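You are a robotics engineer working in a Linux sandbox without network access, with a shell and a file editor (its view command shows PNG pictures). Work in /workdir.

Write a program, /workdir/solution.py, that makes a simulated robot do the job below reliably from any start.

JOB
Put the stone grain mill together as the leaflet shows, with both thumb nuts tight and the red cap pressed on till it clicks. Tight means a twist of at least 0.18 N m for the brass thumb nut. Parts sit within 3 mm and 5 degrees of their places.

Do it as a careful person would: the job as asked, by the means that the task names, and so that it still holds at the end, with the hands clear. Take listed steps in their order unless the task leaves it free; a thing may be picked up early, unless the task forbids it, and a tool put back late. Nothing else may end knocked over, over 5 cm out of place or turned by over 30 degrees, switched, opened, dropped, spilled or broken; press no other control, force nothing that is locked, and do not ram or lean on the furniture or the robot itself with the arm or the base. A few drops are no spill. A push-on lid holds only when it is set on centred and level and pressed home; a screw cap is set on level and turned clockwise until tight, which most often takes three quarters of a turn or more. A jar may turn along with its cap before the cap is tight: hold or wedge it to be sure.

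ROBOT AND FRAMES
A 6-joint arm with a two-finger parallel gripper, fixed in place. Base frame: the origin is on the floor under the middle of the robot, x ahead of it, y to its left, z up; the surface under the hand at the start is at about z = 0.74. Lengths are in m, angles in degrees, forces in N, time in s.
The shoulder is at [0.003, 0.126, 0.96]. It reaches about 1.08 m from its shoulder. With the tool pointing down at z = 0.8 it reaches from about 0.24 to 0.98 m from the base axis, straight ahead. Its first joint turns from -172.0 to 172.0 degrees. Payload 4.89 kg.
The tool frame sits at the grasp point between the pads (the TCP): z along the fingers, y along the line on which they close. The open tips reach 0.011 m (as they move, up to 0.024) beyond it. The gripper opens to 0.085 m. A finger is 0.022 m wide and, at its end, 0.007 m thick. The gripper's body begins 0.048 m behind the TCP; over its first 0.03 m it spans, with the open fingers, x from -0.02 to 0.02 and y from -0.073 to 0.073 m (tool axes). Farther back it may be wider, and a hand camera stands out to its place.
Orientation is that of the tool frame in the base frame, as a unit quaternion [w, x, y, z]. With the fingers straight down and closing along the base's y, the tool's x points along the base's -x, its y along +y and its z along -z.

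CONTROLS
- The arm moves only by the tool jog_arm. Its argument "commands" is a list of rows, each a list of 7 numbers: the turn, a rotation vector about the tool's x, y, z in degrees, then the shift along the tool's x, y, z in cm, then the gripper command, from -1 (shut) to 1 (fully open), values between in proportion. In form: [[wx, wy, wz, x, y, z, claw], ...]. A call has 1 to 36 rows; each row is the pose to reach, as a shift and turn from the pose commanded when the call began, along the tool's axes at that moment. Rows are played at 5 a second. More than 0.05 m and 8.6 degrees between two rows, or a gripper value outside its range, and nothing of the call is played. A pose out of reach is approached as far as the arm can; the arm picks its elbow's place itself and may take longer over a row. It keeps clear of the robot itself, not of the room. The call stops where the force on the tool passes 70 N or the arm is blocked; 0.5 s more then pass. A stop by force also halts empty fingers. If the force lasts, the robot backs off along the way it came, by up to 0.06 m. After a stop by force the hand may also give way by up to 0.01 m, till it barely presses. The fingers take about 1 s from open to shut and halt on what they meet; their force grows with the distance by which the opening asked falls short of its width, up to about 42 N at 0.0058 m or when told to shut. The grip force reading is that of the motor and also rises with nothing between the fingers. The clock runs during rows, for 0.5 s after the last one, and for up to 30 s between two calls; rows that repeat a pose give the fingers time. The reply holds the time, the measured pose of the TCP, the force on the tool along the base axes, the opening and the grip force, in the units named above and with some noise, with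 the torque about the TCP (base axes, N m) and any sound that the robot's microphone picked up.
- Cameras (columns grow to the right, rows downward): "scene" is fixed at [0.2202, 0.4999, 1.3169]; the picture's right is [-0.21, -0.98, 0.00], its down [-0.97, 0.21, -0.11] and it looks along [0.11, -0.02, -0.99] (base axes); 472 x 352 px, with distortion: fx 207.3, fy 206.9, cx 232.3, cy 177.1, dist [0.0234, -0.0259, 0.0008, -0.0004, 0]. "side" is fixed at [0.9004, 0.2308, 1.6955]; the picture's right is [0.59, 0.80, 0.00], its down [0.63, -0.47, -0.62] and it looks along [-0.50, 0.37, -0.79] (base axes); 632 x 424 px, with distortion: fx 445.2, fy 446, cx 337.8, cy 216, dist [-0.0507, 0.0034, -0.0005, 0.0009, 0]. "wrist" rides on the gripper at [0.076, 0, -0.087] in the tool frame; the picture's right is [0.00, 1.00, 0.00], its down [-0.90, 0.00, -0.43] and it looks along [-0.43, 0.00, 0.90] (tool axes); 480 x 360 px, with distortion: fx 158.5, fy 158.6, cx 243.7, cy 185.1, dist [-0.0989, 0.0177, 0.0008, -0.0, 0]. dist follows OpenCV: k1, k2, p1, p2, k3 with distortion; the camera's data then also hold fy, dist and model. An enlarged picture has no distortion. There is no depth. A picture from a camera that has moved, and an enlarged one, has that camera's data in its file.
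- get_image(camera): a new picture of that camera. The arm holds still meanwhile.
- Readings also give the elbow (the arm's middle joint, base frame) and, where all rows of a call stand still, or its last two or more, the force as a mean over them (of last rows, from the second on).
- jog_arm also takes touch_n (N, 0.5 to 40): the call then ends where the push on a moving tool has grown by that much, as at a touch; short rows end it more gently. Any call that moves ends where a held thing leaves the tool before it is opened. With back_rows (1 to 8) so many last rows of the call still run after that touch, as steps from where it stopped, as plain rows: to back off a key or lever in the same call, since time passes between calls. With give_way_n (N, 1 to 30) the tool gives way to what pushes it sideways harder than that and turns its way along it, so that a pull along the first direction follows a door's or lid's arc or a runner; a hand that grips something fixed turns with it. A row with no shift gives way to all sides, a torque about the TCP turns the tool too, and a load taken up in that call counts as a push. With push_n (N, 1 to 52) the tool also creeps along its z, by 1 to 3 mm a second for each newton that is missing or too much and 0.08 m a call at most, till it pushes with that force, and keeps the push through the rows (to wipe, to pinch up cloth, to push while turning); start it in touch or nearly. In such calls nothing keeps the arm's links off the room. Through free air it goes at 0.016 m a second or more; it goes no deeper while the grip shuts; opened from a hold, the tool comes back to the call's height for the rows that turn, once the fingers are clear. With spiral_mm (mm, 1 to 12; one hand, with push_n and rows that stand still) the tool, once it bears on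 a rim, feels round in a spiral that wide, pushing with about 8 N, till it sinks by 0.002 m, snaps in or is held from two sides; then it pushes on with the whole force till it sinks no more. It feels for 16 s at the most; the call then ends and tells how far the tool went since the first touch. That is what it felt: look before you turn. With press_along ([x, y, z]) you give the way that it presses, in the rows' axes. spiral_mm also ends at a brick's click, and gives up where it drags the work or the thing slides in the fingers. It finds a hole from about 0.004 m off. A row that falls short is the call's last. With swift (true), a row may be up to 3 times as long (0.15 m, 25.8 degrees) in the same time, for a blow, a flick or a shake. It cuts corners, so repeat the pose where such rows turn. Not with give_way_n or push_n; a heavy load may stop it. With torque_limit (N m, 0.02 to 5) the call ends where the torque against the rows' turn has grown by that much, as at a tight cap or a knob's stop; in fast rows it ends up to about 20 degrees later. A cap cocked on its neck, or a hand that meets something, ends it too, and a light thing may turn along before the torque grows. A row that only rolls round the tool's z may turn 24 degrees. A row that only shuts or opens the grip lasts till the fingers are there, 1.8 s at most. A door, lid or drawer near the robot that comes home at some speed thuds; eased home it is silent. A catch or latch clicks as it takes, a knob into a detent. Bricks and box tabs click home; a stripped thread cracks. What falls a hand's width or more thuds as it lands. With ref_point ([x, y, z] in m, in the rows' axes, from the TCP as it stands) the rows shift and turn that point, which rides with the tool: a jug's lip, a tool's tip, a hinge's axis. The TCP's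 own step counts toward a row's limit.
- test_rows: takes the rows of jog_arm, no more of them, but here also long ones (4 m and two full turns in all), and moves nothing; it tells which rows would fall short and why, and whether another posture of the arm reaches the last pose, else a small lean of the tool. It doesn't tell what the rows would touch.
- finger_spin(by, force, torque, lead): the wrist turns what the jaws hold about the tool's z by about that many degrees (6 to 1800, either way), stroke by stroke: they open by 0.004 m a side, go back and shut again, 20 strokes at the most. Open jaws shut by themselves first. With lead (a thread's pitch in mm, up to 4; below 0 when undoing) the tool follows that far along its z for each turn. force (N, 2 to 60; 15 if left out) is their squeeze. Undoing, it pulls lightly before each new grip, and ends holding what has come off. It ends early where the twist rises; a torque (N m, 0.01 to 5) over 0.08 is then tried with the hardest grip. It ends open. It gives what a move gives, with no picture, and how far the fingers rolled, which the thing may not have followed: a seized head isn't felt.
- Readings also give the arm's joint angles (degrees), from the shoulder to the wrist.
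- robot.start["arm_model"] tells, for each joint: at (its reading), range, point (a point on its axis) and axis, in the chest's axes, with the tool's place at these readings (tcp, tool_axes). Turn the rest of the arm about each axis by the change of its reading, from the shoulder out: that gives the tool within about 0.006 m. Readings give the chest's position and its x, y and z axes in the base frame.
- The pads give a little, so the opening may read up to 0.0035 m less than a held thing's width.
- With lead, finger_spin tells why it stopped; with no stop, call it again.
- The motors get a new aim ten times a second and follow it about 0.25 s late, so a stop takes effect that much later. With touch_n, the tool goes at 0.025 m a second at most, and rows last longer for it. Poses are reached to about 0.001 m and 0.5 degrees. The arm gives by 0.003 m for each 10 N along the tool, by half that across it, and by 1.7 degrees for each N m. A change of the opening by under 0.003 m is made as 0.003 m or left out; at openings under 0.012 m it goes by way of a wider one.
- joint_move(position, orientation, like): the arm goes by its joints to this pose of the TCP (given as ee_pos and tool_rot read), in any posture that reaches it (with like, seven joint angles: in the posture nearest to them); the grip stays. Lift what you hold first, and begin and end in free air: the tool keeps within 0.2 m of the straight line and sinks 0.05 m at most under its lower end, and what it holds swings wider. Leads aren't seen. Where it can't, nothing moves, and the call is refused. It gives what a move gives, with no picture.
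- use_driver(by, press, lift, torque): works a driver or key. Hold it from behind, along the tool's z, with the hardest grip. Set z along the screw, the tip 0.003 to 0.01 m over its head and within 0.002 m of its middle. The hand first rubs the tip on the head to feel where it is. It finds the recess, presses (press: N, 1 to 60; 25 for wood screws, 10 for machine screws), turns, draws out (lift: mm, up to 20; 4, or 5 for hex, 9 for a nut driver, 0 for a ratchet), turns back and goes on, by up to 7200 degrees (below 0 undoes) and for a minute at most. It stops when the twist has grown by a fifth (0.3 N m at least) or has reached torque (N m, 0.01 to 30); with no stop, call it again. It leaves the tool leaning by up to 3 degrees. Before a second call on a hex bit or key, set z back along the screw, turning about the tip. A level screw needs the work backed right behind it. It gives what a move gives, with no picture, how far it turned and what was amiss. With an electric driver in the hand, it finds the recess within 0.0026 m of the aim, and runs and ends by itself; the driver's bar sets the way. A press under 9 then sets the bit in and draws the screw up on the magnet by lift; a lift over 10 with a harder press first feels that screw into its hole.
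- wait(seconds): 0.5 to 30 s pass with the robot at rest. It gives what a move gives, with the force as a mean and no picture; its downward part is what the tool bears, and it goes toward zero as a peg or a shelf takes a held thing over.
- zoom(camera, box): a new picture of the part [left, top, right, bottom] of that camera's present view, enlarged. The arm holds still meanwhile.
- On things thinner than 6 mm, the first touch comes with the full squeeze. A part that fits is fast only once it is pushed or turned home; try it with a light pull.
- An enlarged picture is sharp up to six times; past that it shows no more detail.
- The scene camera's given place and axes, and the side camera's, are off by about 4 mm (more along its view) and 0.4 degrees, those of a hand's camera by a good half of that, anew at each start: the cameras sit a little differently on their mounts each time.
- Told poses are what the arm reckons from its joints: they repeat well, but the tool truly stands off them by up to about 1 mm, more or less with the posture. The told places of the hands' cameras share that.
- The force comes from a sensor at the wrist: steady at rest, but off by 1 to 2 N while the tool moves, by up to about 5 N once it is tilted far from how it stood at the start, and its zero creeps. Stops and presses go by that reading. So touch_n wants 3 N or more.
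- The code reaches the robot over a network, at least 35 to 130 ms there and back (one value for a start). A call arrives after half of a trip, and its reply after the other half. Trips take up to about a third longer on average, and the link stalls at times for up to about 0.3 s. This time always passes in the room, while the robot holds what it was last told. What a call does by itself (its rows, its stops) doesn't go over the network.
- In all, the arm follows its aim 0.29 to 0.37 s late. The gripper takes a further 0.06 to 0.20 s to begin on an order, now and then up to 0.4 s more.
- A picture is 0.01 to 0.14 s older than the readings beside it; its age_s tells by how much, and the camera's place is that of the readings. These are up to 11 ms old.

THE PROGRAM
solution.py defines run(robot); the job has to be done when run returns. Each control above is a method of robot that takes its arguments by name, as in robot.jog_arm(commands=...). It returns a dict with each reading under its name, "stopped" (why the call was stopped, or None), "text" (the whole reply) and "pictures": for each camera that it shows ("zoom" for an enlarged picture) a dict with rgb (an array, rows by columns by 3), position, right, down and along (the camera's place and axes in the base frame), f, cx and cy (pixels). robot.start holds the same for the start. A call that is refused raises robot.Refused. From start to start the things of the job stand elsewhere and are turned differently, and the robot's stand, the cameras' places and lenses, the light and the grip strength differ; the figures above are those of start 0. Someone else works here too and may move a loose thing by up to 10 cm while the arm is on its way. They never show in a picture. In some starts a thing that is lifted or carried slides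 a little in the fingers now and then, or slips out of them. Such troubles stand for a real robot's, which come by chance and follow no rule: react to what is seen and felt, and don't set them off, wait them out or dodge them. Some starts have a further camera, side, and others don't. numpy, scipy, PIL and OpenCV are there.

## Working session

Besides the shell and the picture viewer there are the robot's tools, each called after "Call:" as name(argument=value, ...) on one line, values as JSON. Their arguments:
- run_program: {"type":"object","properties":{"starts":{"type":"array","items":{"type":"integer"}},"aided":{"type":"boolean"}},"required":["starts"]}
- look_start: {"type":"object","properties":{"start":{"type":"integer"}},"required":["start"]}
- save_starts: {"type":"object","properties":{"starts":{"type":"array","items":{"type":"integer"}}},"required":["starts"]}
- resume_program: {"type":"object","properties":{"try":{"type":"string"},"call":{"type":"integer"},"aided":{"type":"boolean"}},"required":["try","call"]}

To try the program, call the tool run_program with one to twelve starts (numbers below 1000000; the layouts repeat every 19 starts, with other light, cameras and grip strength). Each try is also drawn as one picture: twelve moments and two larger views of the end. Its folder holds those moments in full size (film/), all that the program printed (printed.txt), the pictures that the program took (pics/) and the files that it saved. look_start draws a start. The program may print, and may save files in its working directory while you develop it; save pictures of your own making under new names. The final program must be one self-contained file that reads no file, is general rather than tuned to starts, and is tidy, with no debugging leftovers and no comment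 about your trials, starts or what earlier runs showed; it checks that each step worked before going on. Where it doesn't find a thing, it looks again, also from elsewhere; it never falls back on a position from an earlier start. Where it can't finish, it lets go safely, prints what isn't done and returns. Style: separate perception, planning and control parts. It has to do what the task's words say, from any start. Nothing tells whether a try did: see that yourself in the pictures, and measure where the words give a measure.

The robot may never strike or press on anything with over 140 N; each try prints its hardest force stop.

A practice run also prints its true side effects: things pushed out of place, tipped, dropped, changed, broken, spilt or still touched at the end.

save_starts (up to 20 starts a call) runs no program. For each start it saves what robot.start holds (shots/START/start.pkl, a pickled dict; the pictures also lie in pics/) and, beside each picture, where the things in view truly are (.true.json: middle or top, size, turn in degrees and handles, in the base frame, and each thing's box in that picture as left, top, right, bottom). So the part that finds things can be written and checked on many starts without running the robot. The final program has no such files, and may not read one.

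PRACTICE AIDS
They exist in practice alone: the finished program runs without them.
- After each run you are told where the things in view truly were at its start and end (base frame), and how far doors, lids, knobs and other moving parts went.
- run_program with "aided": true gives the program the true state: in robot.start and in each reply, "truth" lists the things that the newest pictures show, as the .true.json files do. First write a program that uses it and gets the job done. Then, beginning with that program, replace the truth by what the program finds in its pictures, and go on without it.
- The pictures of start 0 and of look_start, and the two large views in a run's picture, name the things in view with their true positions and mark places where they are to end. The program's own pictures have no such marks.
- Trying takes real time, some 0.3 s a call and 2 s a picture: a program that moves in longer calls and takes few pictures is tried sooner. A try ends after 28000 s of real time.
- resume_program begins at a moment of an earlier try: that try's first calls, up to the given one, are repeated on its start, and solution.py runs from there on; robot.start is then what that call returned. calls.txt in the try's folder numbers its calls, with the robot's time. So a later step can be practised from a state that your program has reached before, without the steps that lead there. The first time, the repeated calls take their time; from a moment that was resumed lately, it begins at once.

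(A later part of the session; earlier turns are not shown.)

Call:
run_program(starts=[95,97,98,100,110,111], aided=true)

```text
start 95: the program ran to its end; ended at 2296 s after 1076 calls; force stops 0; side effects: none; picture: runs/028_start95/film.png
truly, at the start (base frame, m): beech mill stand middle [0.369, 0.494, 0.851], turned 177.0 degrees; bronze bush middle [0.223, 0.62, 0.765], turned -112.0 degrees; flat-sided bed stone middle [-0.025, 0.505, 0.762], turned 0.0 degrees; steel spindle middle [-0.008, 0.62, 0.84], turned 0.0 degrees; white spacer ring middle [0.017, 0.368, 0.756], turned 167.0 degrees; round runner stone middle [0.09, 0.505, 0.768], turned 0.0 degrees; beech casing middle [0.52, 0.595, 0.781], turned 0.0 degrees; copper hopper middle [0.691, 0.593, 0.778], turned -80.0 degrees; dark bridge bar middle [0.547, 0.341, 0.758], turned 179.0 degrees; black crank middle [0.094, 0.62, 0.789], turned 0.0 degrees; flour catcher middle [0.216, 0.361, 0.77], turned 179.0 degrees; black sleeve middle [0.308, 0.382, 0.777], turned 83.0 degrees; black sleeve middle [0.388, 0.593, 0.777], turned 47.0 degrees; brass thumb nut middle [0.351, 0.353, 0.759], turned 159.0 degrees; brass thumb nut middle [0.604, 0.499, 0.759], turned 165.0 degrees; red spindle cap middle [0.511, 0.4, 0.759], turned -58.0 degrees
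truly, at the end (base frame, m): beech mill stand middle [0.402, 0.542, 0.851], turned 127.0 degrees; bronze bush middle [0.402, 0.542, 0.813], turned -95.0 degrees; flat-sided bed stone middle [0.403, 0.543, 0.824], turned -54.0 degrees; steel spindle middle [0.403, 0.542, 0.89], turned 36.0 degrees; white spacer ring middle [0.402, 0.542, 0.83], turned -148.0 degrees; round runner stone middle [0.403, 0.543, 0.851], turned -54.0 degrees; beech casing middle [0.402, 0.542, 0.843], turned 8.0 degrees; copper hopper middle [0.402, 0.543, 0.892], turned -82.0 degrees; dark bridge bar middle [0.403, 0.542, 0.93], turned -53.0 degrees; black crank middle [0.376, 0.58, 0.969], turned 126.0 degrees; flour catcher middle [0.43, 0.562, 0.778], turned 127.0 degrees; black sleeve middle [0.362, 0.596, 0.899], turned 85.0 degrees; black sleeve middle [0.443, 0.488, 0.899], turned 79.0 degrees; brass thumb nut middle [0.362, 0.597, 0.943], turned 134.0 degrees; brass thumb nut middle [0.443, 0.488, 0.943], turned 132.0 degrees; red spindle cap middle [0.403, 0.543, 0.973], turned -57.0 degrees
!!! wall hold 3
!!! stage: at [ 0. -0. -0.] to [  0. -21. -21.] goal [  0.   -70.   -70.01]
!!! stage: at [ 0. -0. -0.] to [  0. -21. -21.] goal [  0.   -70.   -70.01]
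!!! stage: at [ 0.41 -4.04 -1.96] to [-12.61 -16.2  -22.97] goal [-43.   -44.57 -71.97]
!!! stage: at [-13.04 -23.52 -14.04] to [-27.59 -32.25 -35.05] goal [-47.   -43.89 -63.05]
!!! stage: at [-29.88 -41.64 -26.2 ] to [-33.59 -49.17 -47.2 ] goal [-36.06 -54.2  -61.2 ]
!!! SETBACK the casing isn't where it was #147
!!! stage: at [-29.88 -41.64 -26.2 ] to [-33.59 -49.17 -47.2 ] goal [-36.06 -54.2  -61.2 ]
!!! stage: at [-39.39 -58.22 -37.01] to [-39.39 -58.22 -58.01] goal [-39.39 -58.22 -58.01]
!!! stage: at [-39.39 -58.22 -37.01] to [-39.39 -58.22 -58.01] goal [-39.39 -58.22 -58.01]
!!! stage: at [-29.96 -47.37 -45.26] to [-29.96 -47.37 -59.26] goal [-29.96 -47.37 -59.26]
!!! SETBACK the flour catcher doesn't go in #275
!!! SETBACK the bronze bush doesn't go down to its place #380
!!! SETBACK the bronze bush doesn't go down to its place #437
!!! SETBACK the part has slipped out of the fingers #970
END real 1748 s, cpu 216, sim 2296 s, calls 1076

start 97: the program ran to its end; ended at 1908 s after 829 calls; force stops 0; side effects: none; picture: runs/028_start97/film.png
truly, at the start (base frame, m): beech mill stand middle [0.33, 0.57, 0.851], turned 0.0 degrees; bronze bush middle [0.212, 0.545, 0.765], turned -46.0 degrees; flat-sided bed stone middle [0.007, 0.371, 0.762], turned 74.0 degrees; steel spindle middle [-0.008, 0.62, 0.84], turned 0.0 degrees; white spacer ring middle [0.078, 0.37, 0.756], turned -27.0 degrees; round runner stone middle [0.09, 0.505, 0.768], turned 0.0 degrees; beech casing middle [0.532, 0.622, 0.781], turned 107.0 degrees; copper hopper middle [0.711, 0.57, 0.778], turned 43.0 degrees; dark bridge bar middle [0.679, 0.451, 0.758], turned -170.0 degrees; black crank middle [0.12, 0.618, 0.787], turned -74.0 degrees;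 flour catcher middle [0.32, 0.413, 0.77], turned -58.0 degrees; black sleeve middle [0.21, 0.608, 0.777], turned 65.0 degrees; black sleeve middle [0.417, 0.346, 0.777], turned 15.0 degrees; brass thumb nut middle [0.538, 0.461, 0.759], turned -115.0 degrees; brass thumb nut middle [0.543, 0.36, 0.759], turned 133.0 degrees; red spindle cap middle [0.212, 0.371, 0.759], turned 131.0 degrees
truly, at the end (base frame, m): beech mill stand middle [0.32, 0.501, 0.851], turned -52.0 degrees; bronze bush middle [0.321, 0.501, 0.813], turned -38.0 degrees; flat-sided bed stone middle [0.32, 0.502, 0.824], turned 128.0 degrees; steel spindle middle [0.321, 0.502, 0.89], turned 39.0 degrees; white spacer ring middle [0.32, 0.501, 0.83], turned 7.0 degrees; round runner stone middle [0.321, 0.501, 0.851], turned -51.0 degrees; beech casing middle [0.32, 0.501, 0.843], turned 139.0 degrees; copper hopper middle [0.321, 0.502, 0.892], turned 41.0 degrees; dark bridge bar middle [0.321, 0.502, 0.93], turned -52.0 degrees; black crank middle [0.35, 0.466, 0.969], turned -51.0 degrees; flour catcher middle [0.294, 0.479, 0.778], turned -52.0 degrees; black sleeve middle [0.363, 0.448, 0.899], turned 87.0 degrees; black sleeve middle [0.278, 0.554, 0.899], turned 16.0 degrees; brass thumb nut middle [0.278, 0.554, 0.943], turned -146.0 degrees; brass thumb nut middle [0.363, 0.448, 0.943], turned 113.0 degrees; red spindle cap middle [0.321, 0.502, 0.973], turned 136.0 degrees
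!!! wall hold 2
!!! stage: at [0. 0. 0.] to [  0. -21. -21.] goal [  0.   -70.   -70.01]
!!! stage: at [ -0.55 -26.95 -14.52] to [  8.05 -41.58 -35.52] goal [ 19.53 -61.08 -63.53]
!!! stage: at [  3.19 -49.35 -26.82] to [ -0.6  -56.84 -47.82] goal [ -3.13 -61.84 -61.82]
!!! stage: at [ -6.22 -65.49 -37.61] to [ -6.22 -65.49 -58.61] goal [ -6.22 -65.49 -58.61]
!!! stage: at [ -6.22 -65.49 -37.61] to [ -6.22 -65.49 -58.61] goal [ -6.22 -65.49 -58.61]
!!! stage: at [-15.62 -76.13 -45.95] to [-15.62 -76.13 -59.95] goal [-15.62 -76.13 -59.95]
END real 1439 s, cpu 146, sim 1908 s, calls 829

start 98: the program ran to its end; ended at 1866 s after 795 calls; force stops 0; side effects: none; picture: runs/028_start98/film.png
truly, at the start (base frame, m): beech mill stand middle [0.311, 0.711, 0.851], turned -10.0 degrees; bronze bush middle [0.445, 0.63, 0.765], turned -144.0 degrees; flat-sided bed stone middle [-0.025, 0.655, 0.762], turned 0.0 degrees; steel spindle middle [-0.008, 0.77, 0.84], turned 0.0 degrees; white spacer ring middle [-0.029, 0.551, 0.756], turned -55.0 degrees; round runner stone middle [0.09, 0.655, 0.768], turned 0.0 degrees; beech casing middle [0.495, 0.768, 0.781], turned -9.0 degrees; copper hopper middle [0.665, 0.745, 0.778], turned 0.0 degrees; dark bridge bar middle [0.59, 0.635, 0.758], turned 0.0 degrees; black crank middle [0.094, 0.77, 0.789], turned 0.0 degrees; flour catcher middle [0.308, 0.522, 0.77], turned -21.0 degrees; black sleeve middle [0.399, 0.58, 0.777], turned -177.0 degrees; black sleeve middle [0.485, 0.675, 0.777], turned -89.0 degrees; brass thumb nut middle [0.611, 0.581, 0.759], turned 21.0 degrees; brass thumb nut middle [0.514, 0.589, 0.759], turned -146.0 degrees; red spindle cap middle [0.421, 0.498,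 0.759], turned -34.0 degrees
truly, at the end (base frame, m): beech mill stand middle [0.289, 0.647, 0.851], turned -64.0 degrees; bronze bush middle [0.289, 0.646, 0.813], turned -133.0 degrees; flat-sided bed stone middle [0.288, 0.647, 0.824], turned -65.0 degrees; steel spindle middle [0.289, 0.646, 0.89], turned 26.0 degrees; white spacer ring middle [0.288, 0.646, 0.83], turned -80.0 degrees; round runner stone middle [0.289, 0.646, 0.851], turned 115.0 degrees; beech casing middle [0.288, 0.646, 0.843], turned 8.0 degrees; copper hopper middle [0.288, 0.647, 0.892], turned 8.0 degrees; dark bridge bar middle [0.289, 0.646, 0.93], turned -64.0 degrees; black crank middle [0.309, 0.604, 0.969], turned -64.0 degrees; flour catcher middle [0.258, 0.632, 0.778], turned -64.0 degrees; black sleeve middle [0.259, 0.708, 0.899], turned -176.0 degrees; black sleeve middle [0.318, 0.585, 0.899], turned -85.0 degrees; brass thumb nut middle [0.318, 0.585, 0.943], turned -5.0 degrees; brass thumb nut middle [0.259, 0.708, 0.943], turned -168.0 degrees; red spindle cap middle [0.289, 0.646, 0.973], turned -31.0 degrees
!!! wall hold 2
!!! stage: at [ 0.  0. -0.] to [  0. -21. -21.] goal [  0.   -70.   -70.01]
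!!! stage: at [ -0.67 -28.06 -14.78] to [  7.87 -42.72 -35.78] goal [ 19.26 -62.27 -63.78]
!!! stage: at [  1.72 -49.82 -26.53] to [ -2.03 -57.33 -47.53] goal [ -4.53 -62.34 -61.53]
!!! stage: at [  1.72 -49.82 -26.53] to [ -2.03 -57.33 -47.53] goal [ -4.53 -62.34 -61.53]
!!! stage: at [ -8.04 -65.32 -36.42] to [ -8.04 -65.32 -57.43] goal [ -8.04 -65.32 -57.43]
!!! stage: at [  1.34 -54.43 -44.5 ] to [ -8.47 -64.42 -58.5 ] goal [ -8.47 -64.42 -58.5 ]
END real 1419 s, cpu 136, sim 1866 s, calls 795

start 100: the program ran to its end; ended at 1394 s after 639 calls; force stops 0; side effects: none; picture: runs/028_start100/film.png
truly, at the start (base frame, m): beech mill stand middle [0.43, 0.57, 0.851], turned 0.0 degrees; bronze bush middle [0.547, 0.481, 0.765], turned -27.0 degrees; flat-sided bed stone middle [0.075, 0.505, 0.762], turned 0.0 degrees; steel spindle middle [0.092, 0.62, 0.84], turned 0.0 degrees; white spacer ring middle [0.135, 0.394, 0.756], turned 157.0 degrees; round runner stone middle [0.19, 0.505, 0.768], turned 0.0 degrees; beech casing middle [0.61, 0.585, 0.781], turned -125.0 degrees; copper hopper middle [0.791, 0.606, 0.778], turned 165.0 degrees; dark bridge bar middle [0.69, 0.485, 0.758], turned 0.0 degrees; black crank middle [0.269, 0.432, 0.764], turned -97.0 degrees; flour catcher middle [0.394, 0.406, 0.77], turned 132.0 degrees; black sleeve middle [0.79, 0.439, 0.777], turned -13.0 degrees; black sleeve middle [0.808, 0.384, 0.777], turned 95.0 degrees; brass thumb nut middle [0.744, 0.439, 0.759], turned 13.0 degrees; brass thumb nut middle [0.656, 0.442, 0.759], turned 98.0 degrees; red spindle cap middle [0.642, 0.341, 0.759], turned -167.0 degrees
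truly, at the end (base frame, m): beech mill stand middle [0.39, 0.491, 0.851], turned -52.0 degrees; bronze bush middle [0.389, 0.492, 0.813], turned -13.0 degrees; flat-sided bed stone middle [0.389, 0.491, 0.824], turned -52.0 degrees; steel spindle middle [0.389, 0.492, 0.89], turned 49.0 degrees; white spacer ring middle [0.389, 0.492, 0.83], turned -169.0 degrees; round runner stone middle [0.389, 0.492, 0.851], turned -41.0 degrees; beech casing middle [0.61, 0.585, 0.781], turned -125.0 degrees; copper hopper middle [0.791, 0.606, 0.778], turned 165.0 degrees; dark bridge bar middle [0.69, 0.485, 0.758], turned 0.0 degrees; black crank middle [0.189, 0.596, 0.788], turned -28.0 degrees; flour catcher middle [0.363, 0.471, 0.778], turned -52.0 degrees; black sleeve middle [0.79, 0.439, 0.777], turned -13.0 degrees; black sleeve middle [0.808, 0.384, 0.777], turned 95.0 degrees; brass thumb nut middle [0.744, 0.439, 0.759], turned 13.0 degrees; brass thumb nut middle [0.656, 0.442, 0.759], turned 98.0 degrees; red spindle cap middle [0.642, 0.341, 0.759], turned -167.0 degrees
!!! wall hold 2
!!! stage: at [-0.  0.  0.] to [ -0. -21. -21.] goal [ -0.   -70.   -70.01]
!!! stage: at [ -1.97 -26.81 -13.3 ] to [  6.95 -41.25 -34.3 ] goal [ 18.84 -60.5  -62.3 ]
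!!! stage: at [  1.84 -50.11 -25.66] to [ -1.8  -57.68 -46.66] goal [ -4.22 -62.73 -60.66]
!!! stage: at [  1.84 -50.11 -25.66] to [ -1.8  -57.68 -46.66] goal [ -4.22 -62.73 -60.66]
!!! stage: at [ -8.31 -66.19 -35.65] to [-43.73 -79.55 -51.4 ] goal [-55.54 -84.01 -56.65]
!!! stage: at [ -8.31 -66.19 -35.65] to [-43.73 -79.55 -51.4 ] goal [-55.54 -84.01 -56.65]
!!! SETBACK the runner stone doesn't go down to its place #478
!!! SETBACK the runner stone doesn't go down to its place #535
!!! SETBACK the part has slipped out of the fingers #536
!!! SETBACK no way is found to move the runner stone #564
!!! SETBACK no way is found to move the runner stone #591
!!! SETBACK no way is found to move the runner stone #619
!!! SETBACK no way is found to move the runner stone #628
Not done: runner stone, casing, hopper, sleeve, sleeve, bridge bar, thumb nut, thumb nut, crank, red cap; no way is found to move the runner stone.
!!! SETBACK no way is found to move the runner stone #637
END real 1205 s, cpu 251, sim 1394 s, calls 639

start 110: the program ran to its end; ended at 1857 s after 817 calls; force stops 0; side effects: none; picture: runs/028_start110/film.png
truly, at the start (base frame, m): beech mill stand middle [0.38, 0.62, 0.851], turned 0.0 degrees; bronze bush middle [0.254, 0.68, 0.765], turned -3.0 degrees; flat-sided bed stone middle [0.025, 0.555, 0.762], turned 0.0 degrees; steel spindle middle [0.042, 0.67, 0.84], turned 0.0 degrees; white spacer ring middle [-0.017, 0.457, 0.756], turned -170.0 degrees; round runner stone middle [0.14, 0.555, 0.768], turned 0.0 degrees; beech casing middle [0.57, 0.645, 0.781], turned 0.0 degrees; copper hopper middle [0.737, 0.63, 0.778], turned 26.0 degrees; dark bridge bar middle [0.532, 0.5, 0.758], turned -178.0 degrees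; black crank middle [0.159, 0.676, 0.787], turned -93.0 degrees; flour catcher middle [0.23, 0.397, 0.77], turned -24.0 degrees; black sleeve middle [0.384, 0.517, 0.777], turned 54.0 degrees; black sleeve middle [0.406, 0.419, 0.777], turned 93.0 degrees; brass thumb nut middle [0.534, 0.387, 0.759], turned 135.0 degrees; brass thumb nut middle [0.723, 0.413, 0.759], turned -95.0 degrees; red spindle cap middle [0.35, 0.396, 0.759], turned -143.0 degrees
truly, at the end (base frame, m): beech mill stand middle [0.354, 0.534, 0.851], turned -52.0 degrees; bronze bush middle [0.354, 0.534, 0.813], turned 0.0 degrees; flat-sided bed stone middle [0.355, 0.534, 0.824], turned -52.0 degrees; steel spindle middle [0.354, 0.535, 0.89], turned 38.0 degrees; white spacer ring middle [0.354, 0.534, 0.83], turned -56.0 degrees; round runner stone middle [0.354, 0.534, 0.851], turned -52.0 degrees; beech casing middle [0.354, 0.533, 0.843], turned 34.0 degrees; copper hopper middle [0.354, 0.532, 0.892], turned 19.0 degrees; dark bridge bar middle [0.354, 0.535, 0.93], turned 128.0 degrees; black crank middle [0.383, 0.499, 0.97], turned -52.0 degrees; flour catcher middle [0.327, 0.513, 0.778], turned -52.0 degrees; black sleeve middle [0.397, 0.48, 0.899], turned 55.0 degrees; black sleeve middle [0.313, 0.588, 0.899], turned 74.0 degrees; brass thumb nut middle [0.396, 0.481, 0.943], turned 116.0 degrees; brass thumb nut middle [0.312, 0.587, 0.943], turned -123.0 degrees; red spindle cap middle [0.354, 0.535, 0.973], turned -140.0 degrees
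!!! wall hold 1
!!! stage: at [0. 0. 0.] to [  0. -21. -21.] goal [  0.   -70.   -70.01]
!!! stage: at [0. 0. 0.] to [  0. -21. -21.] goal [  0.   -70.   -70.01]
!!! stage: at [ -1.72 -27.92 -14.61] to [  6.86 -42.56 -35.61] goal [ 18.31 -62.08 -63.61]
!!! stage: at [  1.24 -50.54 -27.02] to [ -2.57 -58.03 -48.03] goal [ -5.12 -63.02 -62.03]
!!! stage: at [  1.24 -50.54 -27.02] to [ -2.57 -58.03 -48.03] goal [ -5.12 -63.02 -62.03]
!!! stage: at [ -8.85 -68.73 -37.93] to [ -8.85 -68.73 -58.93] goal [ -8.85 -68.73 -58.93]
!!! stage: at [-19.   -78.9  -46.22] to [-19.   -78.9  -60.22] goal [-19.   -78.9  -60.22]
END real 1454 s, cpu 146, sim 1857 s, calls 817

start 111: the program ran to its end; ended at 1992 s after 914 calls; force stops 0; side effects: none; picture: runs/028_start111/film.png
truly, at the start (base frame, m): beech mill stand middle [0.38, 0.62, 0.851], turned 0.0 degrees; bronze bush middle [0.235, 0.539, 0.765], turned 76.0 degrees; flat-sided bed stone middle [0.025, 0.555, 0.762], turned 0.0 degrees; steel spindle middle [0.042, 0.67, 0.84], turned 0.0 degrees; white spacer ring middle [0.13, 0.44, 0.756], turned 0.0 degrees; round runner stone middle [0.14, 0.555, 0.768], turned 0.0 degrees; beech casing middle [0.57, 0.645, 0.781], turned 0.0 degrees; copper hopper middle [0.715, 0.645, 0.778], turned 0.0 degrees; dark bridge bar middle [0.626, 0.56, 0.758], turned -175.0 degrees; black crank middle [0.144, 0.67, 0.789], turned 0.0 degrees; flour catcher middle [0.364, 0.446, 0.77], turned -112.0 degrees; black sleeve middle [0.516, 0.477, 0.777], turned -28.0 degrees; black sleeve middle [0.26, 0.498, 0.777], turned 100.0 degrees; brass thumb nut middle [0.674, 0.472, 0.759], turned 95.0 degrees; brass thumb nut middle [0.468, 0.513, 0.759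], turned 131.0 degrees; red spindle cap middle [0.642, 0.404, 0.759], turned 25.0 degrees
truly, at the end (base frame, m): beech mill stand middle [0.386, 0.553, 0.851], turned -57.0 degrees; bronze bush middle [0.386, 0.553, 0.813], turned 72.0 degrees; flat-sided bed stone middle [0.387, 0.553, 0.824], turned -56.0 degrees; steel spindle middle [0.387, 0.553, 0.89], turned 33.0 degrees; white spacer ring middle [0.387, 0.553, 0.83], turned 10.0 degrees; round runner stone middle [0.386, 0.553, 0.851], turned -57.0 degrees; beech casing middle [0.387, 0.554, 0.843], turned 25.0 degrees; copper hopper middle [0.387, 0.555, 0.892], turned -2.0 degrees; dark bridge bar middle [0.387, 0.553, 0.93], turned -57.0 degrees; black crank middle [0.412, 0.514, 0.969], turned -57.0 degrees; flour catcher middle [0.357, 0.535, 0.778], turned -57.0 degrees; black sleeve middle [0.424, 0.497, 0.899], turned -32.0 degrees; black sleeve middle [0.349, 0.611, 0.899], turned 56.0 degrees; brass thumb nut middle [0.349, 0.61, 0.943], turned 66.0 degrees; brass thumb nut middle [0.423, 0.496, 0.943], turned 118.0 degrees; red spindle cap middle [0.387, 0.553, 0.973], turned 28.0 degrees
!!! wall hold 2
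!!! stage: at [0. 0. 0.] to [  0. -21. -21.] goal [  0.   -70.   -70.01]
!!! stage: at [ -0.72 -27.64 -14.11] to [  8.   -42.2  -35.11] goal [ 19.61 -61.62 -63.11]
!!! stage: at [  2.18 -50.05 -26.13] to [ -1.52 -57.6  -47.13] goal [ -3.98 -62.62 -61.13]
!!! stage: at [  2.18 -50.05 -26.13] to [ -1.52 -57.6  -47.13] goal [ -3.98 -62.62 -61.13]
!!! stage: at [  2.18 -50.05 -26.13] to [ -1.52 -57.6  -47.13] goal [ -3.98 -62.62 -61.13]
!!! stage: at [ -6.84 -67.93 -36.71] to [ -6.84 -67.93 -57.71] goal [ -6.84 -67.93 -57.71]
!!! stage: at [  1.99 -57.21 -44.39] to [  1.99 -57.21 -58.39] goal [  1.99 -57.21 -58.39]
!!! stage: at [  6.79 -49.68 -49.28] to [  5.31 -69.42 -56.28] goal [  5.31 -69.42 -56.28]
!!! SETBACK the fingers missed the hopper #552
END real 1516 s, cpu 158, sim 1992 s, calls 914
```

```bash
cd /workdir; awk '/^do \[.steel|^do \[.spindle/{p=1} p' runs/028_start100/log.txt | grep -v "review" | cut -c1-200 | awk '/touch at/{n++; if(n%6!=1) next} {print}' | head -120
```

```text
do ['spindle'] #340 t=664
    see stand #346 e0.71 p0.74 s0.95 d[ 0.02 -0.13  0.35 -0.03 -0.03 -0.  ]
    see bronze bush #346 e0.78 p0.41 s0.77 d[ 0.21 -0.07  0.39 -0.03 -0.    0.  ]
pick ['spindle'] #346 t=671
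    see spindle #350 e0.58 p0.97 s0.84 d[-0.32 -0.01 -1.72 -0.04 -0.41 -2.57]
    see spindle #357 e0.72 p0.89 s0.33 d[ 0.16 -0.04  0.51  0.04 -0.   -0.37]
    in hand  d [-0.41 -0.07 -0.12 -0.04  0.04  0.31] true-believed [ 0.83  0.05 -0.7 ] tilt 0/0.2
  held spindle hold 0 w 9.6 lean -0 F [-0.34 -0.35 -1.68]
place ['spindle'] #358 t=691
    see spindle #363 e0.69 p0.86 s0.42 d[ 0.3   0.02 -2.02 -0.01  0.32 -0.18]
    see spindle #363 e0.63 p0.85 s0.41 d[-0.13  0.02  0.16 -0.02  0.6   0.16]
    in hand  d [0.5  0.01 0.26 0.   0.1  0.15] true-believed [-0.14  0.33 -0.16] tilt 0/0.2
  trim err [-0.47  0.57 -0.85] [0.16 0.01 0.05]
    #368 jog_ar [5] touch at[-0.84  0.48 53.95] F=[-0.57 -0.53  3.37] T=[ 0.02 -0.08  0.03] w=9.6 
  LOWER spindle gap -0.0 in stand [-0.84  0.48 53.95] yaw 89.9 tilt 0.1 F [-0.57 -0.53  3.37]
inspect ['spindle'] #370 t=717
    see stand #375 e0.72 p0.71 s1.05 d[ 0.23 -0.01  0.25  0.02  0.    0.06]
    see spindle #375 e0.63 p0.91 s0.76 d[ 0.13  0.51  0.01 -0.05  0.    0.72]
  INSPECT spindle [-0.44  0.13  0.01 -0.   -0.05  0.67]
  TRUE steel spindle [ -0.8   0.6 138. ] foot 54 yaw 90.0 tilt 0 | stand [0.39, 0.491, 0.851] -52.0
do ['white ring'] #375 t=720
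    see stand #381 e0.68 p0.68 s0.93 d[-0.76 -0.17  0.37 -0.01  0.01 -0.11]
    see spindle #381 e0.68 p0.90 s0.78 d[ 0.09  0.34  0.19  0.09 -0.01  0.9 ]
pick ['white ring'] #381 t=734
    see white ring #386 e0.65 p0.66 s0.94 d[-0.62  0.37 -0.02 -0.01 -0.1   1.65]
    see white ring #392 e0.56 p0.26 s0.83 d[-1.62  0.06 -7.55  0.31  6.44  0.05]
    in hand  d [ 0.26  0.01 -0.    0.3  -0.14  0.03] true-believed [ 0.13  0.08 -0.21] tilt 0/0.1
  held white ring hold 0 w 24.8 lean 48 F [ 2.24 -0.63 -1.13]
place ['white ring'] #393 t=760
    see white ring #396 e0.57 p0.44 s0.84 d[-1.16  0.37 -5.58 -0.61  5.31 -1.12]
    see white ring #396 e0.52 p0.45 s0.83 d[-0.    0.16 -0.03  0.07 -0.09  0.01]
    in hand  d [-0.03 -0.02  0.01 -0.1   0.05  0.04] true-believed [0.33 0.17 0.08] tilt 0/0.2
  trim err [-0.74 -0.48  0.47] [-0.38  0.07  0.09]
  LOWER white ring gap -2.6 in stand [-0.27 -0.77 80.87] yaw -109.5 tilt 0.2 F [ 1.79  0.35 -0.31]
inspect ['white ring'] #405 t=794
    see stand #410 e0.72 p0.71 s0.43 d[ 0.06  0.12  0.21  0.02 -0.    0.01]
    see white ring #410 e0.80 p0.45 s0.73 d[ 0.82 -0.42  0.18 -0.73  0.06 -0.49]
  INSPECT white ring [-0.72 -0.6   0.18  0.3   0.66  0.02]
  TRUE white spacer ring [-1.4 -0.2 78. ] foot 74 yaw -120.0 tilt 0 | stand [0.39, 0.491, 0.851] -52.0
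do ['runner stone'] #410 t=797
    see stand #417 e0.68 p0.74 s0.94 d[ 0.86  0.69  0.53 -0.04 -0.01  0.12]
    see spindle #417 e0.62 p0.87 s0.79 d[ 0.13  0.36 -0.04 -0.18  0.   -1.71]
pick ['runner stone'] #417 t=811
    see runner stone #422 e0.70 p0.53 s0.87 d[ 0.15 -0.69  0.79  0.07  0.04  0.19]
    see runner stone #428 e0.69 p0.38 s0.47 d[ 0.13 -0.1  -0.69 -0.2  -0.22  0.09]
    in hand  d [ 0.08 -0.1   0.05  0.19  0.22  0.01] true-believed [-0.06  0.03  0.51] tilt 0/0.2
  held runner stone hold 2 w 30.0 lean 32 F [ 0.57 -1.19 -4.27]
place ['runner stone'] #429 t=836
    see runner stone #432 e0.73 p0.59 s0.48 d[-0.    0.35 -3.17 -1.01  0.36  1.2 ]
    see runner stone #432 e0.63 p0.55 s0.47 d[ 0.2   0.67 -0.07  0.43 -0.31  0.32]
    in hand  d [-0.62 -0.06  0.12  0.49 -0.6  -0.28] true-believed [ 0.51 -0.04  4.13] tilt 1/0.8
  trim err [ 0.13 -0.14 -0.35] [-0.01 -0.18  0.56]
    see runner stone #438 e0.69 p0.69 s0.31 d[-0.3  -0.25 -3.73 -0.84  1.07  0.54]
    see runner stone #438 e0.69 p0.66 s0.31 d[-0.05  0.2   0.04  0.69  0.2   0.29]
    in hand  d [-0.1   0.02  0.12 -0.33 -0.29  0.08] true-believed [0.36 0.23 4.67] tilt 1/0.5
    #448 jog_ar [5] touch at[-1.38 -0.61 86.65] F=[ 0.2 -1.4 -4.3] T=[ 0.12 -0.02 -0.01] w=30.0 
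    #460 jog_ar [5] touch at[-1.45  0.64 86.65] F=[-0.8 -1.6 -3.8] T=[ 0.15 -0.04  0.  ] w=30.0 
    #472 jog_ar [5] touch at[-1.5  -0.33 86.63] F=[ 0.6 -0.6 -3.9] T=[0.05 0.01 0.03] w=30.0 
!!! SETBACK the runner stone doesn't go down to its place #478
do ['runner stone'] #479 t=929
    see stand #484 e0.68 p0.64 s0.80 d[-0.59 -0.06  0.64 -0.04 -0.06 -0.02]
    see spindle #484 e0.74 p0.87 s0.38 d[-0.39 -0.23 -0.04  0.4   0.19  2.85]
place ['runner stone'] #484 t=933
    see runner stone #487 e0.75 p0.64 s0.47 d[-0.11 -0.38 -4.33 -0.72  0.01  1.69]
    see runner stone #487 e0.74 p0.62 s0.48 d[ 0.07 -0.07 -0.04 -0.01 -0.43  0.93]
    in hand  d [ 0.11 -0.1   0.12  0.3  -0.4  -0.35] true-believed [1.2  0.18 4.37] tilt 1/0.4
  trim err [ 0.26 -0.89 -0.54] [-0.03  0.35 -0.07]
    see runner stone #495 e0.70 p0.72 s0.31 d[-0.2  -0.16 -5.77  0.27  0.19  0.72]
    see runner stone #495 e0.69 p0.63 s0.31 d[0.09 0.56 0.17 1.98 0.03 0.28]
    in hand  d [-0.13  0.01  0.09  0.26 -1.82 -0.12] true-believed [1.16 0.49 5.12] tilt 0/1.5
    #499 jog_ar [5] touch at[ 0.8   0.18 87.46] F=[ 0.  -0.6 -4. ] T=[0.1  0.02 0.  ] w=29.6 
    #511 jog_ar [5] touch at[-0.62  1.3  87.16] F=[-0.4 -1.  -4.5] T=[0.05 0.08 0.01] w=29.6 
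    #523 jog_ar [5] touch at[ 1.83  0.99 87.16] F=[-0.5 -0.2 -4.7] T=[0.08 0.1  0.  ] w=29.6 
    #535 jog_ar [5] touch at[-1.28  0.92 87.26] F=[ 0.4 -0.8 -4.6] T=[-0.01  0.06  0.02] w=29.6 
!!! SETBACK the runner stone doesn't go down to its place #535
    #536 jog_ar [8] stopped in row 12: the held thing left the tool; the commanded pose is now the measured one at[ -0.43   0.83 240.06] F=[-0.3 -1.  -2.3] T=[ 0.02  0.1  -0.01] w=0.0 
!!! SETBACK the part has slipped out of the fingers #536
do ['runner stone'] #538 t=1028
find_missing ['runner stone'] #538
   runner stone found [534.74 744.03  18.82] yaw 82.7 tilt 4.8 cpu 68 [([0.389, 0.492, 0.851], 0)]
    see runner stone #564 e0.28 p0.50 s0.29 d[ 2.58  2.04  1.31 -0.27 -0.29 -1.18]
    improved runner stone e0.42 p0.52 s0.18 d[  1.1   -1.16  -5.39 -11.27  -2.49  -1.07]
!!! SETBACK no way is found to move the runner stone #564
do ['runner stone'] #565 t=1136
find_missing ['runner stone'] #565
   runner stone found [539.46 745.31  14.51] yaw 88.3 tilt 3.2 cpu 47 [([0.389, 0.492, 0.851], 0)]
    see runner stone #591 e0.39 p0.50 s0.22 d[ 2.25  1.99  0.68 -0.11 -0.27 -2.25]
!!! SETBACK no way is found to move the runner stone #591
do ['runner stone'] #592 t=1240
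find_missing ['runner stone'] #592
   runner stone found [539.7  745.96  12.79] yaw 58.7 tilt 2.8 cpu 37 [([0.389, 0.492, 0.851], 0)]
    see runner stone #619 e0.39 p0.54 s0.15 d[ 0.76  4.61  0.61  0.25  0.16 -7.61]
    improved runner stone e0.66 p0.52 s0.09 d[ -0.46   2.47 -11.35   6.66  11.25   9.93]
!!! SETBACK no way is found to move the runner stone #619
do ['runner stone'] #620 t=1341
    see runner stone #628 e0.54 p0.52 s0.09 d[-0.16  0.7  -1.28 -1.37  0.77  5.8 ]
    improved runner stone e0.67 p0.57 s0.08 d[-1.61  3.48 -1.89 -6.41 -3.35 -8.01]
!!! SETBACK no way is found to move the runner stone #628
do ['runner stone'] #629 t=1366
    see runner stone #637 e0.58 p0.59 s0.07 d[-0.32  0.82 -2.61  1.95  3.09  0.29]
    improved runner stone e0.69 p0.55 s0.08 d[-1.28  2.12  1.42  3.38 -0.28  0.92]
Not done: runner stone, casing, hopper, sleeve, sleeve, bridge bar, thumb nut, thumb nut, crank, red cap; no way is found to move the runner stone.
!!! SETBACK no way is found to move the runner stone #637
END real 1205 s, cpu 251, sim 1394 s, calls 639
```

```bash
cd /workdir; awk '/^do \[.bronze/{p=1} /^do \[.bed/{p=0} p' runs/028_start95/log.txt | grep -v "review" | cut -c1-200 | awk '/touch at/{n++; if(n%5!=1) next} {print}' | head -70; grep -B8 -A6 "casing isn't where" runs/028_start95/log.txt | cut -c1-200;  grep -B12 -A6 "missed the hopper" runs/028_start111/log.txt | cut -c1-200; cat /tmp/w?.txt | grep -E "FAIL|!" | cut -c1-300; cat /tmp/w?.txt | wc -l
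```

```text
do ['bronze bush'] #311 t=658
    see stand #318 e0.74 p0.77 s0.69 d[-0.35 -0.33  0.7  -0.04 -0.01  0.09]
pick ['bronze bush'] #318 t=670
    see bronze bush #323 e0.70 p0.56 s0.87 d[-0.34  0.42 -0.4   0.02 -0.09 -4.03]
    see bronze bush #331 e0.67 p0.34 s0.85 d[ 0.07  0.01 -0.55 -0.15 -0.16 -0.12]
    in hand  d [ 0.3   0.05  0.07 -0.02  0.02  0.  ] true-believed [-0.12  0.1   0.02] tilt 0/0.2
  held bronze bush hold 0 w 27.6 lean 0 F [ 0.07  0.45 -0.86]
place ['bronze bush'] #332 t=694
    see bronze bush #336 e0.68 p0.40 s0.82 d[ 0.13 -0.02 -0.28  0.06  0.17  0.  ]
    see bronze bush #336 e0.68 p0.40 s0.83 d[-0.08 -0.01 -0.01  0.13  0.32  0.02]
    in hand  d [ 0.01 -0.03  0.04 -0.04  0.13 -0.  ] true-believed [-0.66 -0.13  0.09] tilt 0/0.3
  trim err [ 0.02 -0.45 -0.17] [ 0.33  0.14 -0.03]
    #339 jog_ar [5] touch at[-0.25 -0.09 55.13] F=[-0.4  0.6 -1.2] T=[ 0.09  0.   -0.01] w=27.3 
    see bronze bush #340 e0.68 p0.34 s0.77 d[ 0.45 -0.1  -0.59 -0.46  0.88 -0.11]
    see bronze bush #340 e0.68 p0.34 s0.77 d[ 0.09 -0.08  0.   -0.41  0.69 -0.05]
    in hand  d [-0.18 -0.04  0.03  0.48  0.74  0.04] true-believed [-0.65  0.39 -0.24] tilt 1/1.1
    #350 jog_ar [5] touch at[-0.62  0.58 55.41] F=[-0.2  0.7 -0.1] T=[-0.05 -0.01  0.  ] w=27.3 
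    #360 jog_ar [5] touch at[-0.83  0.36 55.21] F=[-0.4  1.3  0.6] T=[-0.04  0.04  0.  ] w=27.3 
    #370 jog_ar [5] touch at[-0.99 -0.19 55.31] F=[-0.1  3.4  0. ] T=[-0.01  0.09  0.01] w=27.3 
    #380 jog_ar [5] touch at[ 0.12  0.   55.32] F=[ 2.9 -3.2 -0.2] T=[-0.18 -0.07  0.01] w=27.3 
!!! SETBACK the bronze bush doesn't go down to its place #380
do ['bronze bush'] #381 t=767
    see stand #386 e0.71 p0.80 s0.99 d[-0.17 -0.17 -0.03 -0.08 -0.06 -0.05]
place ['bronze bush'] #386 t=771
    see bronze bush #389 e0.67 p0.42 s0.83 d[ 0.18  0.05 -0.25  0.52 -0.51  0.15]
    see bronze bush #389 e0.67 p0.42 s0.83 d[-0.01  0.03  0.    0.42 -0.46  0.05]
    in hand  d [ 0.04 -0.01  0.01 -0.47 -0.52 -0.04] true-believed [-0.22  0.57 -0.24] tilt 1/0.8
  trim err [ 0.28  0.01 -0.08] [-0.05  0.45 -0.08]
    see bronze bush #394 e0.69 p0.37 s0.83 d[ 0.25  0.02 -0.36  0.11  0.01  0.01]
    see bronze bush #394 e0.69 p0.37 s0.82 d[ 0.08  0.   -0.01  0.03 -0.16  0.  ]
    in hand  d [-0.08  0.    0.04 -0.04 -0.16 -0.01] true-believed [-0.88 -0.13  0.01] tilt 0/0.2
    see bronze bush #397 e0.68 p0.41 s0.77 d[ 0.07  0.03 -0.06 -0.04 -0.2  -0.01]
    see bronze bush #397 e0.68 p0.41 s0.77 d[ 0.03  0.05  0.01  0.02 -0.19 -0.  ]
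    in hand  d [ 0.    0.05  0.   -0.08 -0.1  -0.  ] true-believed [ 0.04 -0.43  0.01] tilt 0/0.2
    #403 jog_ar [5] touch at[-0.59 -0.3  55.89] F=[-3.4  0.5  1.8] T=[-0.05  0.07  0.01] w=27.3 
    #413 jog_ar [5] touch at[ 0.37 -0.46 55.99] F=[-0.1  0.5  0.4] T=[-0.06  0.    0.02] w=27.3 
    #423 jog_ar [5] touch at[-0.52 -0.75 55.78] F=[-0.3  0.7  0.4] T=[-0.11 -0.04  0.  ] w=27.3 
    #433 jog_ar [5] touch at[-0.8  -0.75 55.99] F=[-0.2  0.4  0.1] T=[-0.08  0.01  0.01] w=27.3 
!!! SETBACK the bronze bush doesn't go down to its place #437
do ['bronze bush'] #438 t=844
put_away [] #438 t=844
set_down [] #438 t=844
    see bronze bush #442 e0.71 p0.45 s0.82 d[ 0.34 -0.02 -0.4   0.06  0.03 -0.01]
    see bronze bush #442 e0.71 p0.45 s0.83 d[ 0.05 -0.   -0.    0.12  0.09  0.02]
    in hand  d [-0.07 -0.02  0.02 -0.02  0.08 -0.  ] true-believed [-0.02 -0.17 -0.21] tilt 0/0.3
  trim err [-0.47  0.28 -0.16] [ 0.08 -0.58 -0.31]
  LOWER bronze bush gap -0.2 in stand [155.27  97.99  -0.16] yaw -66.3 tilt 0.5 F [-0.17 -0.45  4.86]
    see stand #457 e0.74 p0.80 s0.69 d[-0.86  0.3   0.81 -0.03 -0.02  0.03]
pick ['bronze bush'] #457 t=883
    see bronze bush #462 e0.69 p0.52 s0.87 d[-0.2  -0.21  0.77 -0.07  0.52 -4.73]
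    see bronze bush #471 e0.68 p0.38 s0.83 d[ 0.55 -0.02 -1.16  0.1   0.22  0.05]
    in hand  d [ 0.16 -0.02  0.09 -0.08  0.27 -0.01] true-believed [-0.94 -0.01  0.47] tilt 0/0.2
  held bronze bush hold 0 w 27.3 lean 0 F [-0.03  0.34 -1.09]
place ['bronze bush'] #472 t=908
    see bronze bush #476 e0.68 p0.41 s0.83 d[ 0.5   0.01 -0.73  0.05  0.11  0.  ]
    see bronze bush #476 e0.68 p0.41 s0.83 d[-0.03  0.01  0.   -0.01  0.17 -0.  ]
    in hand  d [-0.13  0.01  0.09 -0.06 -0.09 -0.  ] true-believed [-0.46 -0.04  0.28] tilt 0/0.3
  trim err [-0.11  0.43  0.21] [ 0.22 -0.2   0.01]
  LOWER bronze bush gap -0.3 in stand [ 0.37 -0.38 47.71] yaw -60.0 tilt 0.3 F [-0.3  0.5  0.4]
inspect ['bronze bush'] #482 t=928
    see stand #487 e0.69 p0.78 s0.65 d[ 0.16 -0.17  0.92 -0.01 -0.03  0.06]
    see bronze bush #487 e0.63 p0.51 s0.80 d[ 0.53  0.09 -0.4   0.16 -0.45 -0.3 ]
  INSPECT bronze bush [ 0.42 -0.48 -0.4  -0.31 -0.36 -0.32]
  TRUE bronze bush [ 0.8 -0.6 61. ] foot 48 yaw -222.0 tilt 0 | stand [0.403, 0.542, 0.851] 127.0
    see stand #127 e0.76 p0.80 s1.12 d[-0.25 -0.03  0.02 -0.08  0.13 -0.01]
    review stand e0.70 p0.79 s0.98
find_missing ['stand'] #135
   stand found [400.99 533.81  98.84] yaw 150.8 tilt 0.1 cpu 2 [([0.401, 0.534, 0.851], 0)]
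!!! stage: at [-29.88 -41.64 -26.2 ] to [-33.59 -49.17 -47.2 ] goal [-36.06 -54.2  -61.2 ]
pick ['casing'] #142 t=324
    see casing #147 e0.40 p0.41 s0.74 d[ 6.93  1.78 11.9   1.08  0.53 17.1 ]
    improved casing e0.48 p0.43 s0.76 d[-0.09  2.47 -1.15  0.25 -1.3  16.67]
!!! SETBACK the casing isn't where it was #147
do ['flour catcher'] #148 t=338
find_missing ['casing'] #148
   casing found [525.08 599.54  29.53] yaw 11.4 tilt 0.0 cpu 1 [([0.526, 0.6, 0.781], 0)]
shift_stand [] #154 t=353
!!! stage: at [-29.88 -41.64 -26.2 ] to [-33.59 -49.17 -47.2 ] goal [-36.06 -54.2  -61.2 ]
    see stand #158 e0.76 p0.81 s1.08 d[-0.05 -0.2   0.43  0.01  0.06 -0.18]
    #526 jog_ar [5] touch at[-1.05  0.49 62.51] F=[ 0.6  1.6 -1.7] T=[-0.01  0.21  0.2 ] w=9.7 
  LOWER casing gap 0.5 in stand [-1.09  0.43 62.55] yaw 29.9 tilt 0.3 F [ 0.6  1.6 -1.7]
inspect ['casing'] #528 t=1061
    see stand #533 e0.73 p0.57 s0.70 d[ 0.43 -0.08  0.13  0.02 -0.02 -0.14]
    see casing #533 e0.83 p0.41 s0.71 d[ 0.3   0.83 -0.26 -0.02 -0.04  1.48]
  INSPECT casing [-0.13  0.87 -0.26 -0.   -0.04 -0.64]
  TRUE beech casing [-0.3  1.4 91. ] foot 62 yaw 82.0 tilt 0 | stand [0.386, 0.553, 0.851] -57.0
do ['hopper'] #533 t=1065
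    see stand #539 e0.68 p0.57 s0.84 d[-0.2  -0.03 -0.05  0.07  0.    0.02]
    see casing #539 e0.84 p0.45 s0.79 d[ 0.31  0.66 -0.08  0.1  -0.07 -0.  ]
pick ['hopper'] #539 t=1075
    see hopper #543 e0.75 p0.80 s0.69 d[ 0.01  0.27 -0.22 -0.25 -0.08  0.92]
!!! SETBACK the fingers missed the hopper #552
do ['hopper'] #553 t=1104
find_missing ['hopper'] #553
   hopper found [625.02 648.07  25.95] yaw 1.2 tilt 0.1 cpu 1 [([0.625, 0.648, 0.778], 0)]
    see stand #565 e0.69 p0.70 s0.79 d[-0.2  -0.9   0.2  -0.08  0.01  0.02]
    see casing #565 e0.86 p0.45 s0.55 d[-0.12  0.08  0.3  -0.15 -0.06 -0.  ]
pick ['hopper'] #565 t=1128
FAIL 131 root [-320. -600.] stand [-2. 42.] yaw 114 r 717 51s park casing; !no way is found to bring the flour catcher to its place; park casing; !no way is found to bring the flour catcher to its place; park casing; !no way is found to bring the flour catcher to its place; park casing; !no way is f
FAIL 209 root [-420. -500.] stand [-4. 26.] yaw -78 r 671 37s park flour catcher; !no way is found to move the bridge bar
FAIL 215 root [-370. -600.] stand [ -5. -58.] yaw 81 r 653 43s !no way is found to move the bridge bar
80
```

```bash
cd /workdir; cat dev/dbg.py | head -50; cat dev/unsnap.py; sed -n 1,117p src/b_shapes.py | grep -n -A28 "def hand_body"; sed -n '336,342p;472,480p' runs/028_start95/calls.txt | cut -c1-260
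```

```text
exec(open('/workdir/dev/lib.py').read())
MODELS={m.name:m for m in list(globals().values()) if isinstance(m,Model)}
def loadrun(r):
    D=pickle.load(open((glob.glob(f'/workdir/runs/{r}/dbg.pkl') or glob.glob(f'/workdir/runs/{r}*/dbg.pkl'))[0],'rb'));cam=Camera();cam.correction,cam.board_colour=D['cam'];V={}
    for n,(told,lens,jpg,T,w) in D['views'].items():
        V[n]=View(dict(position=told[:3,3],right=told[:3,0],down=told[:3,1],along=told[:3,2],f=lens[0,0],fy=lens[1,1],cx=lens[0,2],cy=lens[1,2],rgb=cv2.imdecode(jpg,1)),cam,[(hand_body(w),T)]);V[n].tool=T
    return D,V
exec(open('/workdir/dev/unsnap.py').read())
def restore(D,n):
    class R: start=D['start']
    return unsnap(Assembler(R),D['states'][n])
def lean_of(tool): return np.degrees(np.arcsin(np.clip(tool[2,0],-1,1)))
if __name__=='__main__' and len(sys.argv)>2 and 'dbg' in sys.argv[0]:
    D,V=loadrun(sys.argv[1]);ns=[n for a in sys.argv[2:] for n in (range(int(a.split('-')[0]),int(a.split('-')[-1])+1)) if n in V]
    ims=[overlay(V[n],list({name:(MODELS[name],P) for _,name,P,P0,vs in D['ov'] if n in vs}.values())) for n in ns]
    c=3 if len(ns)<=9 else 4
    sheet(ims,'/workdir/m1.png',cols=min(c,len(ns)),size=(1800//c,1350//c),labels=ns)
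def unsnap(w,S):
    sc=w.scene
    w.arm.reading,w.arm.aim,w.arm.opening=S['reading'],S['aim'],S['opening'];sc.camera.correction,sc.camera.board_colour=S['cam']
    for t,(l,b,m,*tu) in zip((*sc.fixtures,sc.stand,sc.holder,*sc.parts),S['things']):
        t.local,t.bearer,t.missing,t.tumbled=l,{'stand':sc.stand,'arm':w.arm,None:None}[b],m,any(tu)
        if b=='arm':
            w.held,w.hold=t,HOLDS[t.model][S['hold']]; w.grip=Grip(t,w.arm.pose,w.hold.width)
            w.grip.pinch,w.grip.seen,w.grip.edges=S.get('grip') or (S['pinch'],S['seen'],0)
    w.placed={STEPS[k]:sc.parts[v] for k,v in S.get('placed',{}).items()};w.arm.loaded=w.held is not None
    w.fast={STEPS[k] for k in S.get('fast',[])}
    return w
32:def hand_body(width):
33-    """The gripper and its camera in the tool frame, at an opening."""
34-    return _hand(int(np.clip(round(width / MM), 0, 85)))
35-
36-
37-def circle(radius, z, x=0.0, y=0.0, arc=(0, 360), at=SAME):
38-    """Points and tangents along a round edge."""
39-    count = int(np.clip((arc[1] - arc[0]) * DEGREE * radius / 1.5, 20, 90))
40-    angles = np.linspace(*arc, count, endpoint=False) * DEGREE
41-    cos, sin, zero = np.cos(angles), np.sin(angles), np.zeros(count)
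42-    points = carry(at, np.c_[x + radius * cos, y + radius * sin, z + zero] * MM)
43-    return points, np.c_[-sin, cos, zero] @ at[:3, :3].T
44-
45-
46-def line(first, last, at=SAME):
47-    """Points and tangents along a straight edge."""
48-    first, last = carry(at, np.array([first, last]) * MM)
49-    count = int(np.clip(norm(last - first) / (1.5 * MM), 6, 30))
50-    shares = (np.arange(count)[:, None] + 1) / (count + 1)
51-    return first + shares * (last - first), np.tile(unit(last - first), (count, 1))
52-
53-
54-def rectangle(x, y, z, corner=0.0, at=SAME):
55-    """The four straight edges of a rectangle, short of its rounded corners."""
56-    return ([line((x[0] + corner, side, z), (x[1] - corner, side, z), at) for side in y] +
57-            [line((side, y[0] + corner, z), (side, y[1] - corner, z), at) for side in x])
58-
59-
60-def square(half, z):
336 701.5 s zoom
337 703.0 s jog_arm
338 704.2 s jog_arm
339 706.5 s jog_arm
340 706.5 s zoom
341 708.3 s jog_arm
342 709.6 s jog_arm
472 908.2 s jog_arm
473 912.4 s jog_arm
474 917.0 s jog_arm
475 917.1 s zoom
476 917.4 s zoom
477 918.9 s jog_arm
478 920.1 s jog_arm
479 921.4 s jog_arm
480 924.4 s jog_arm
```

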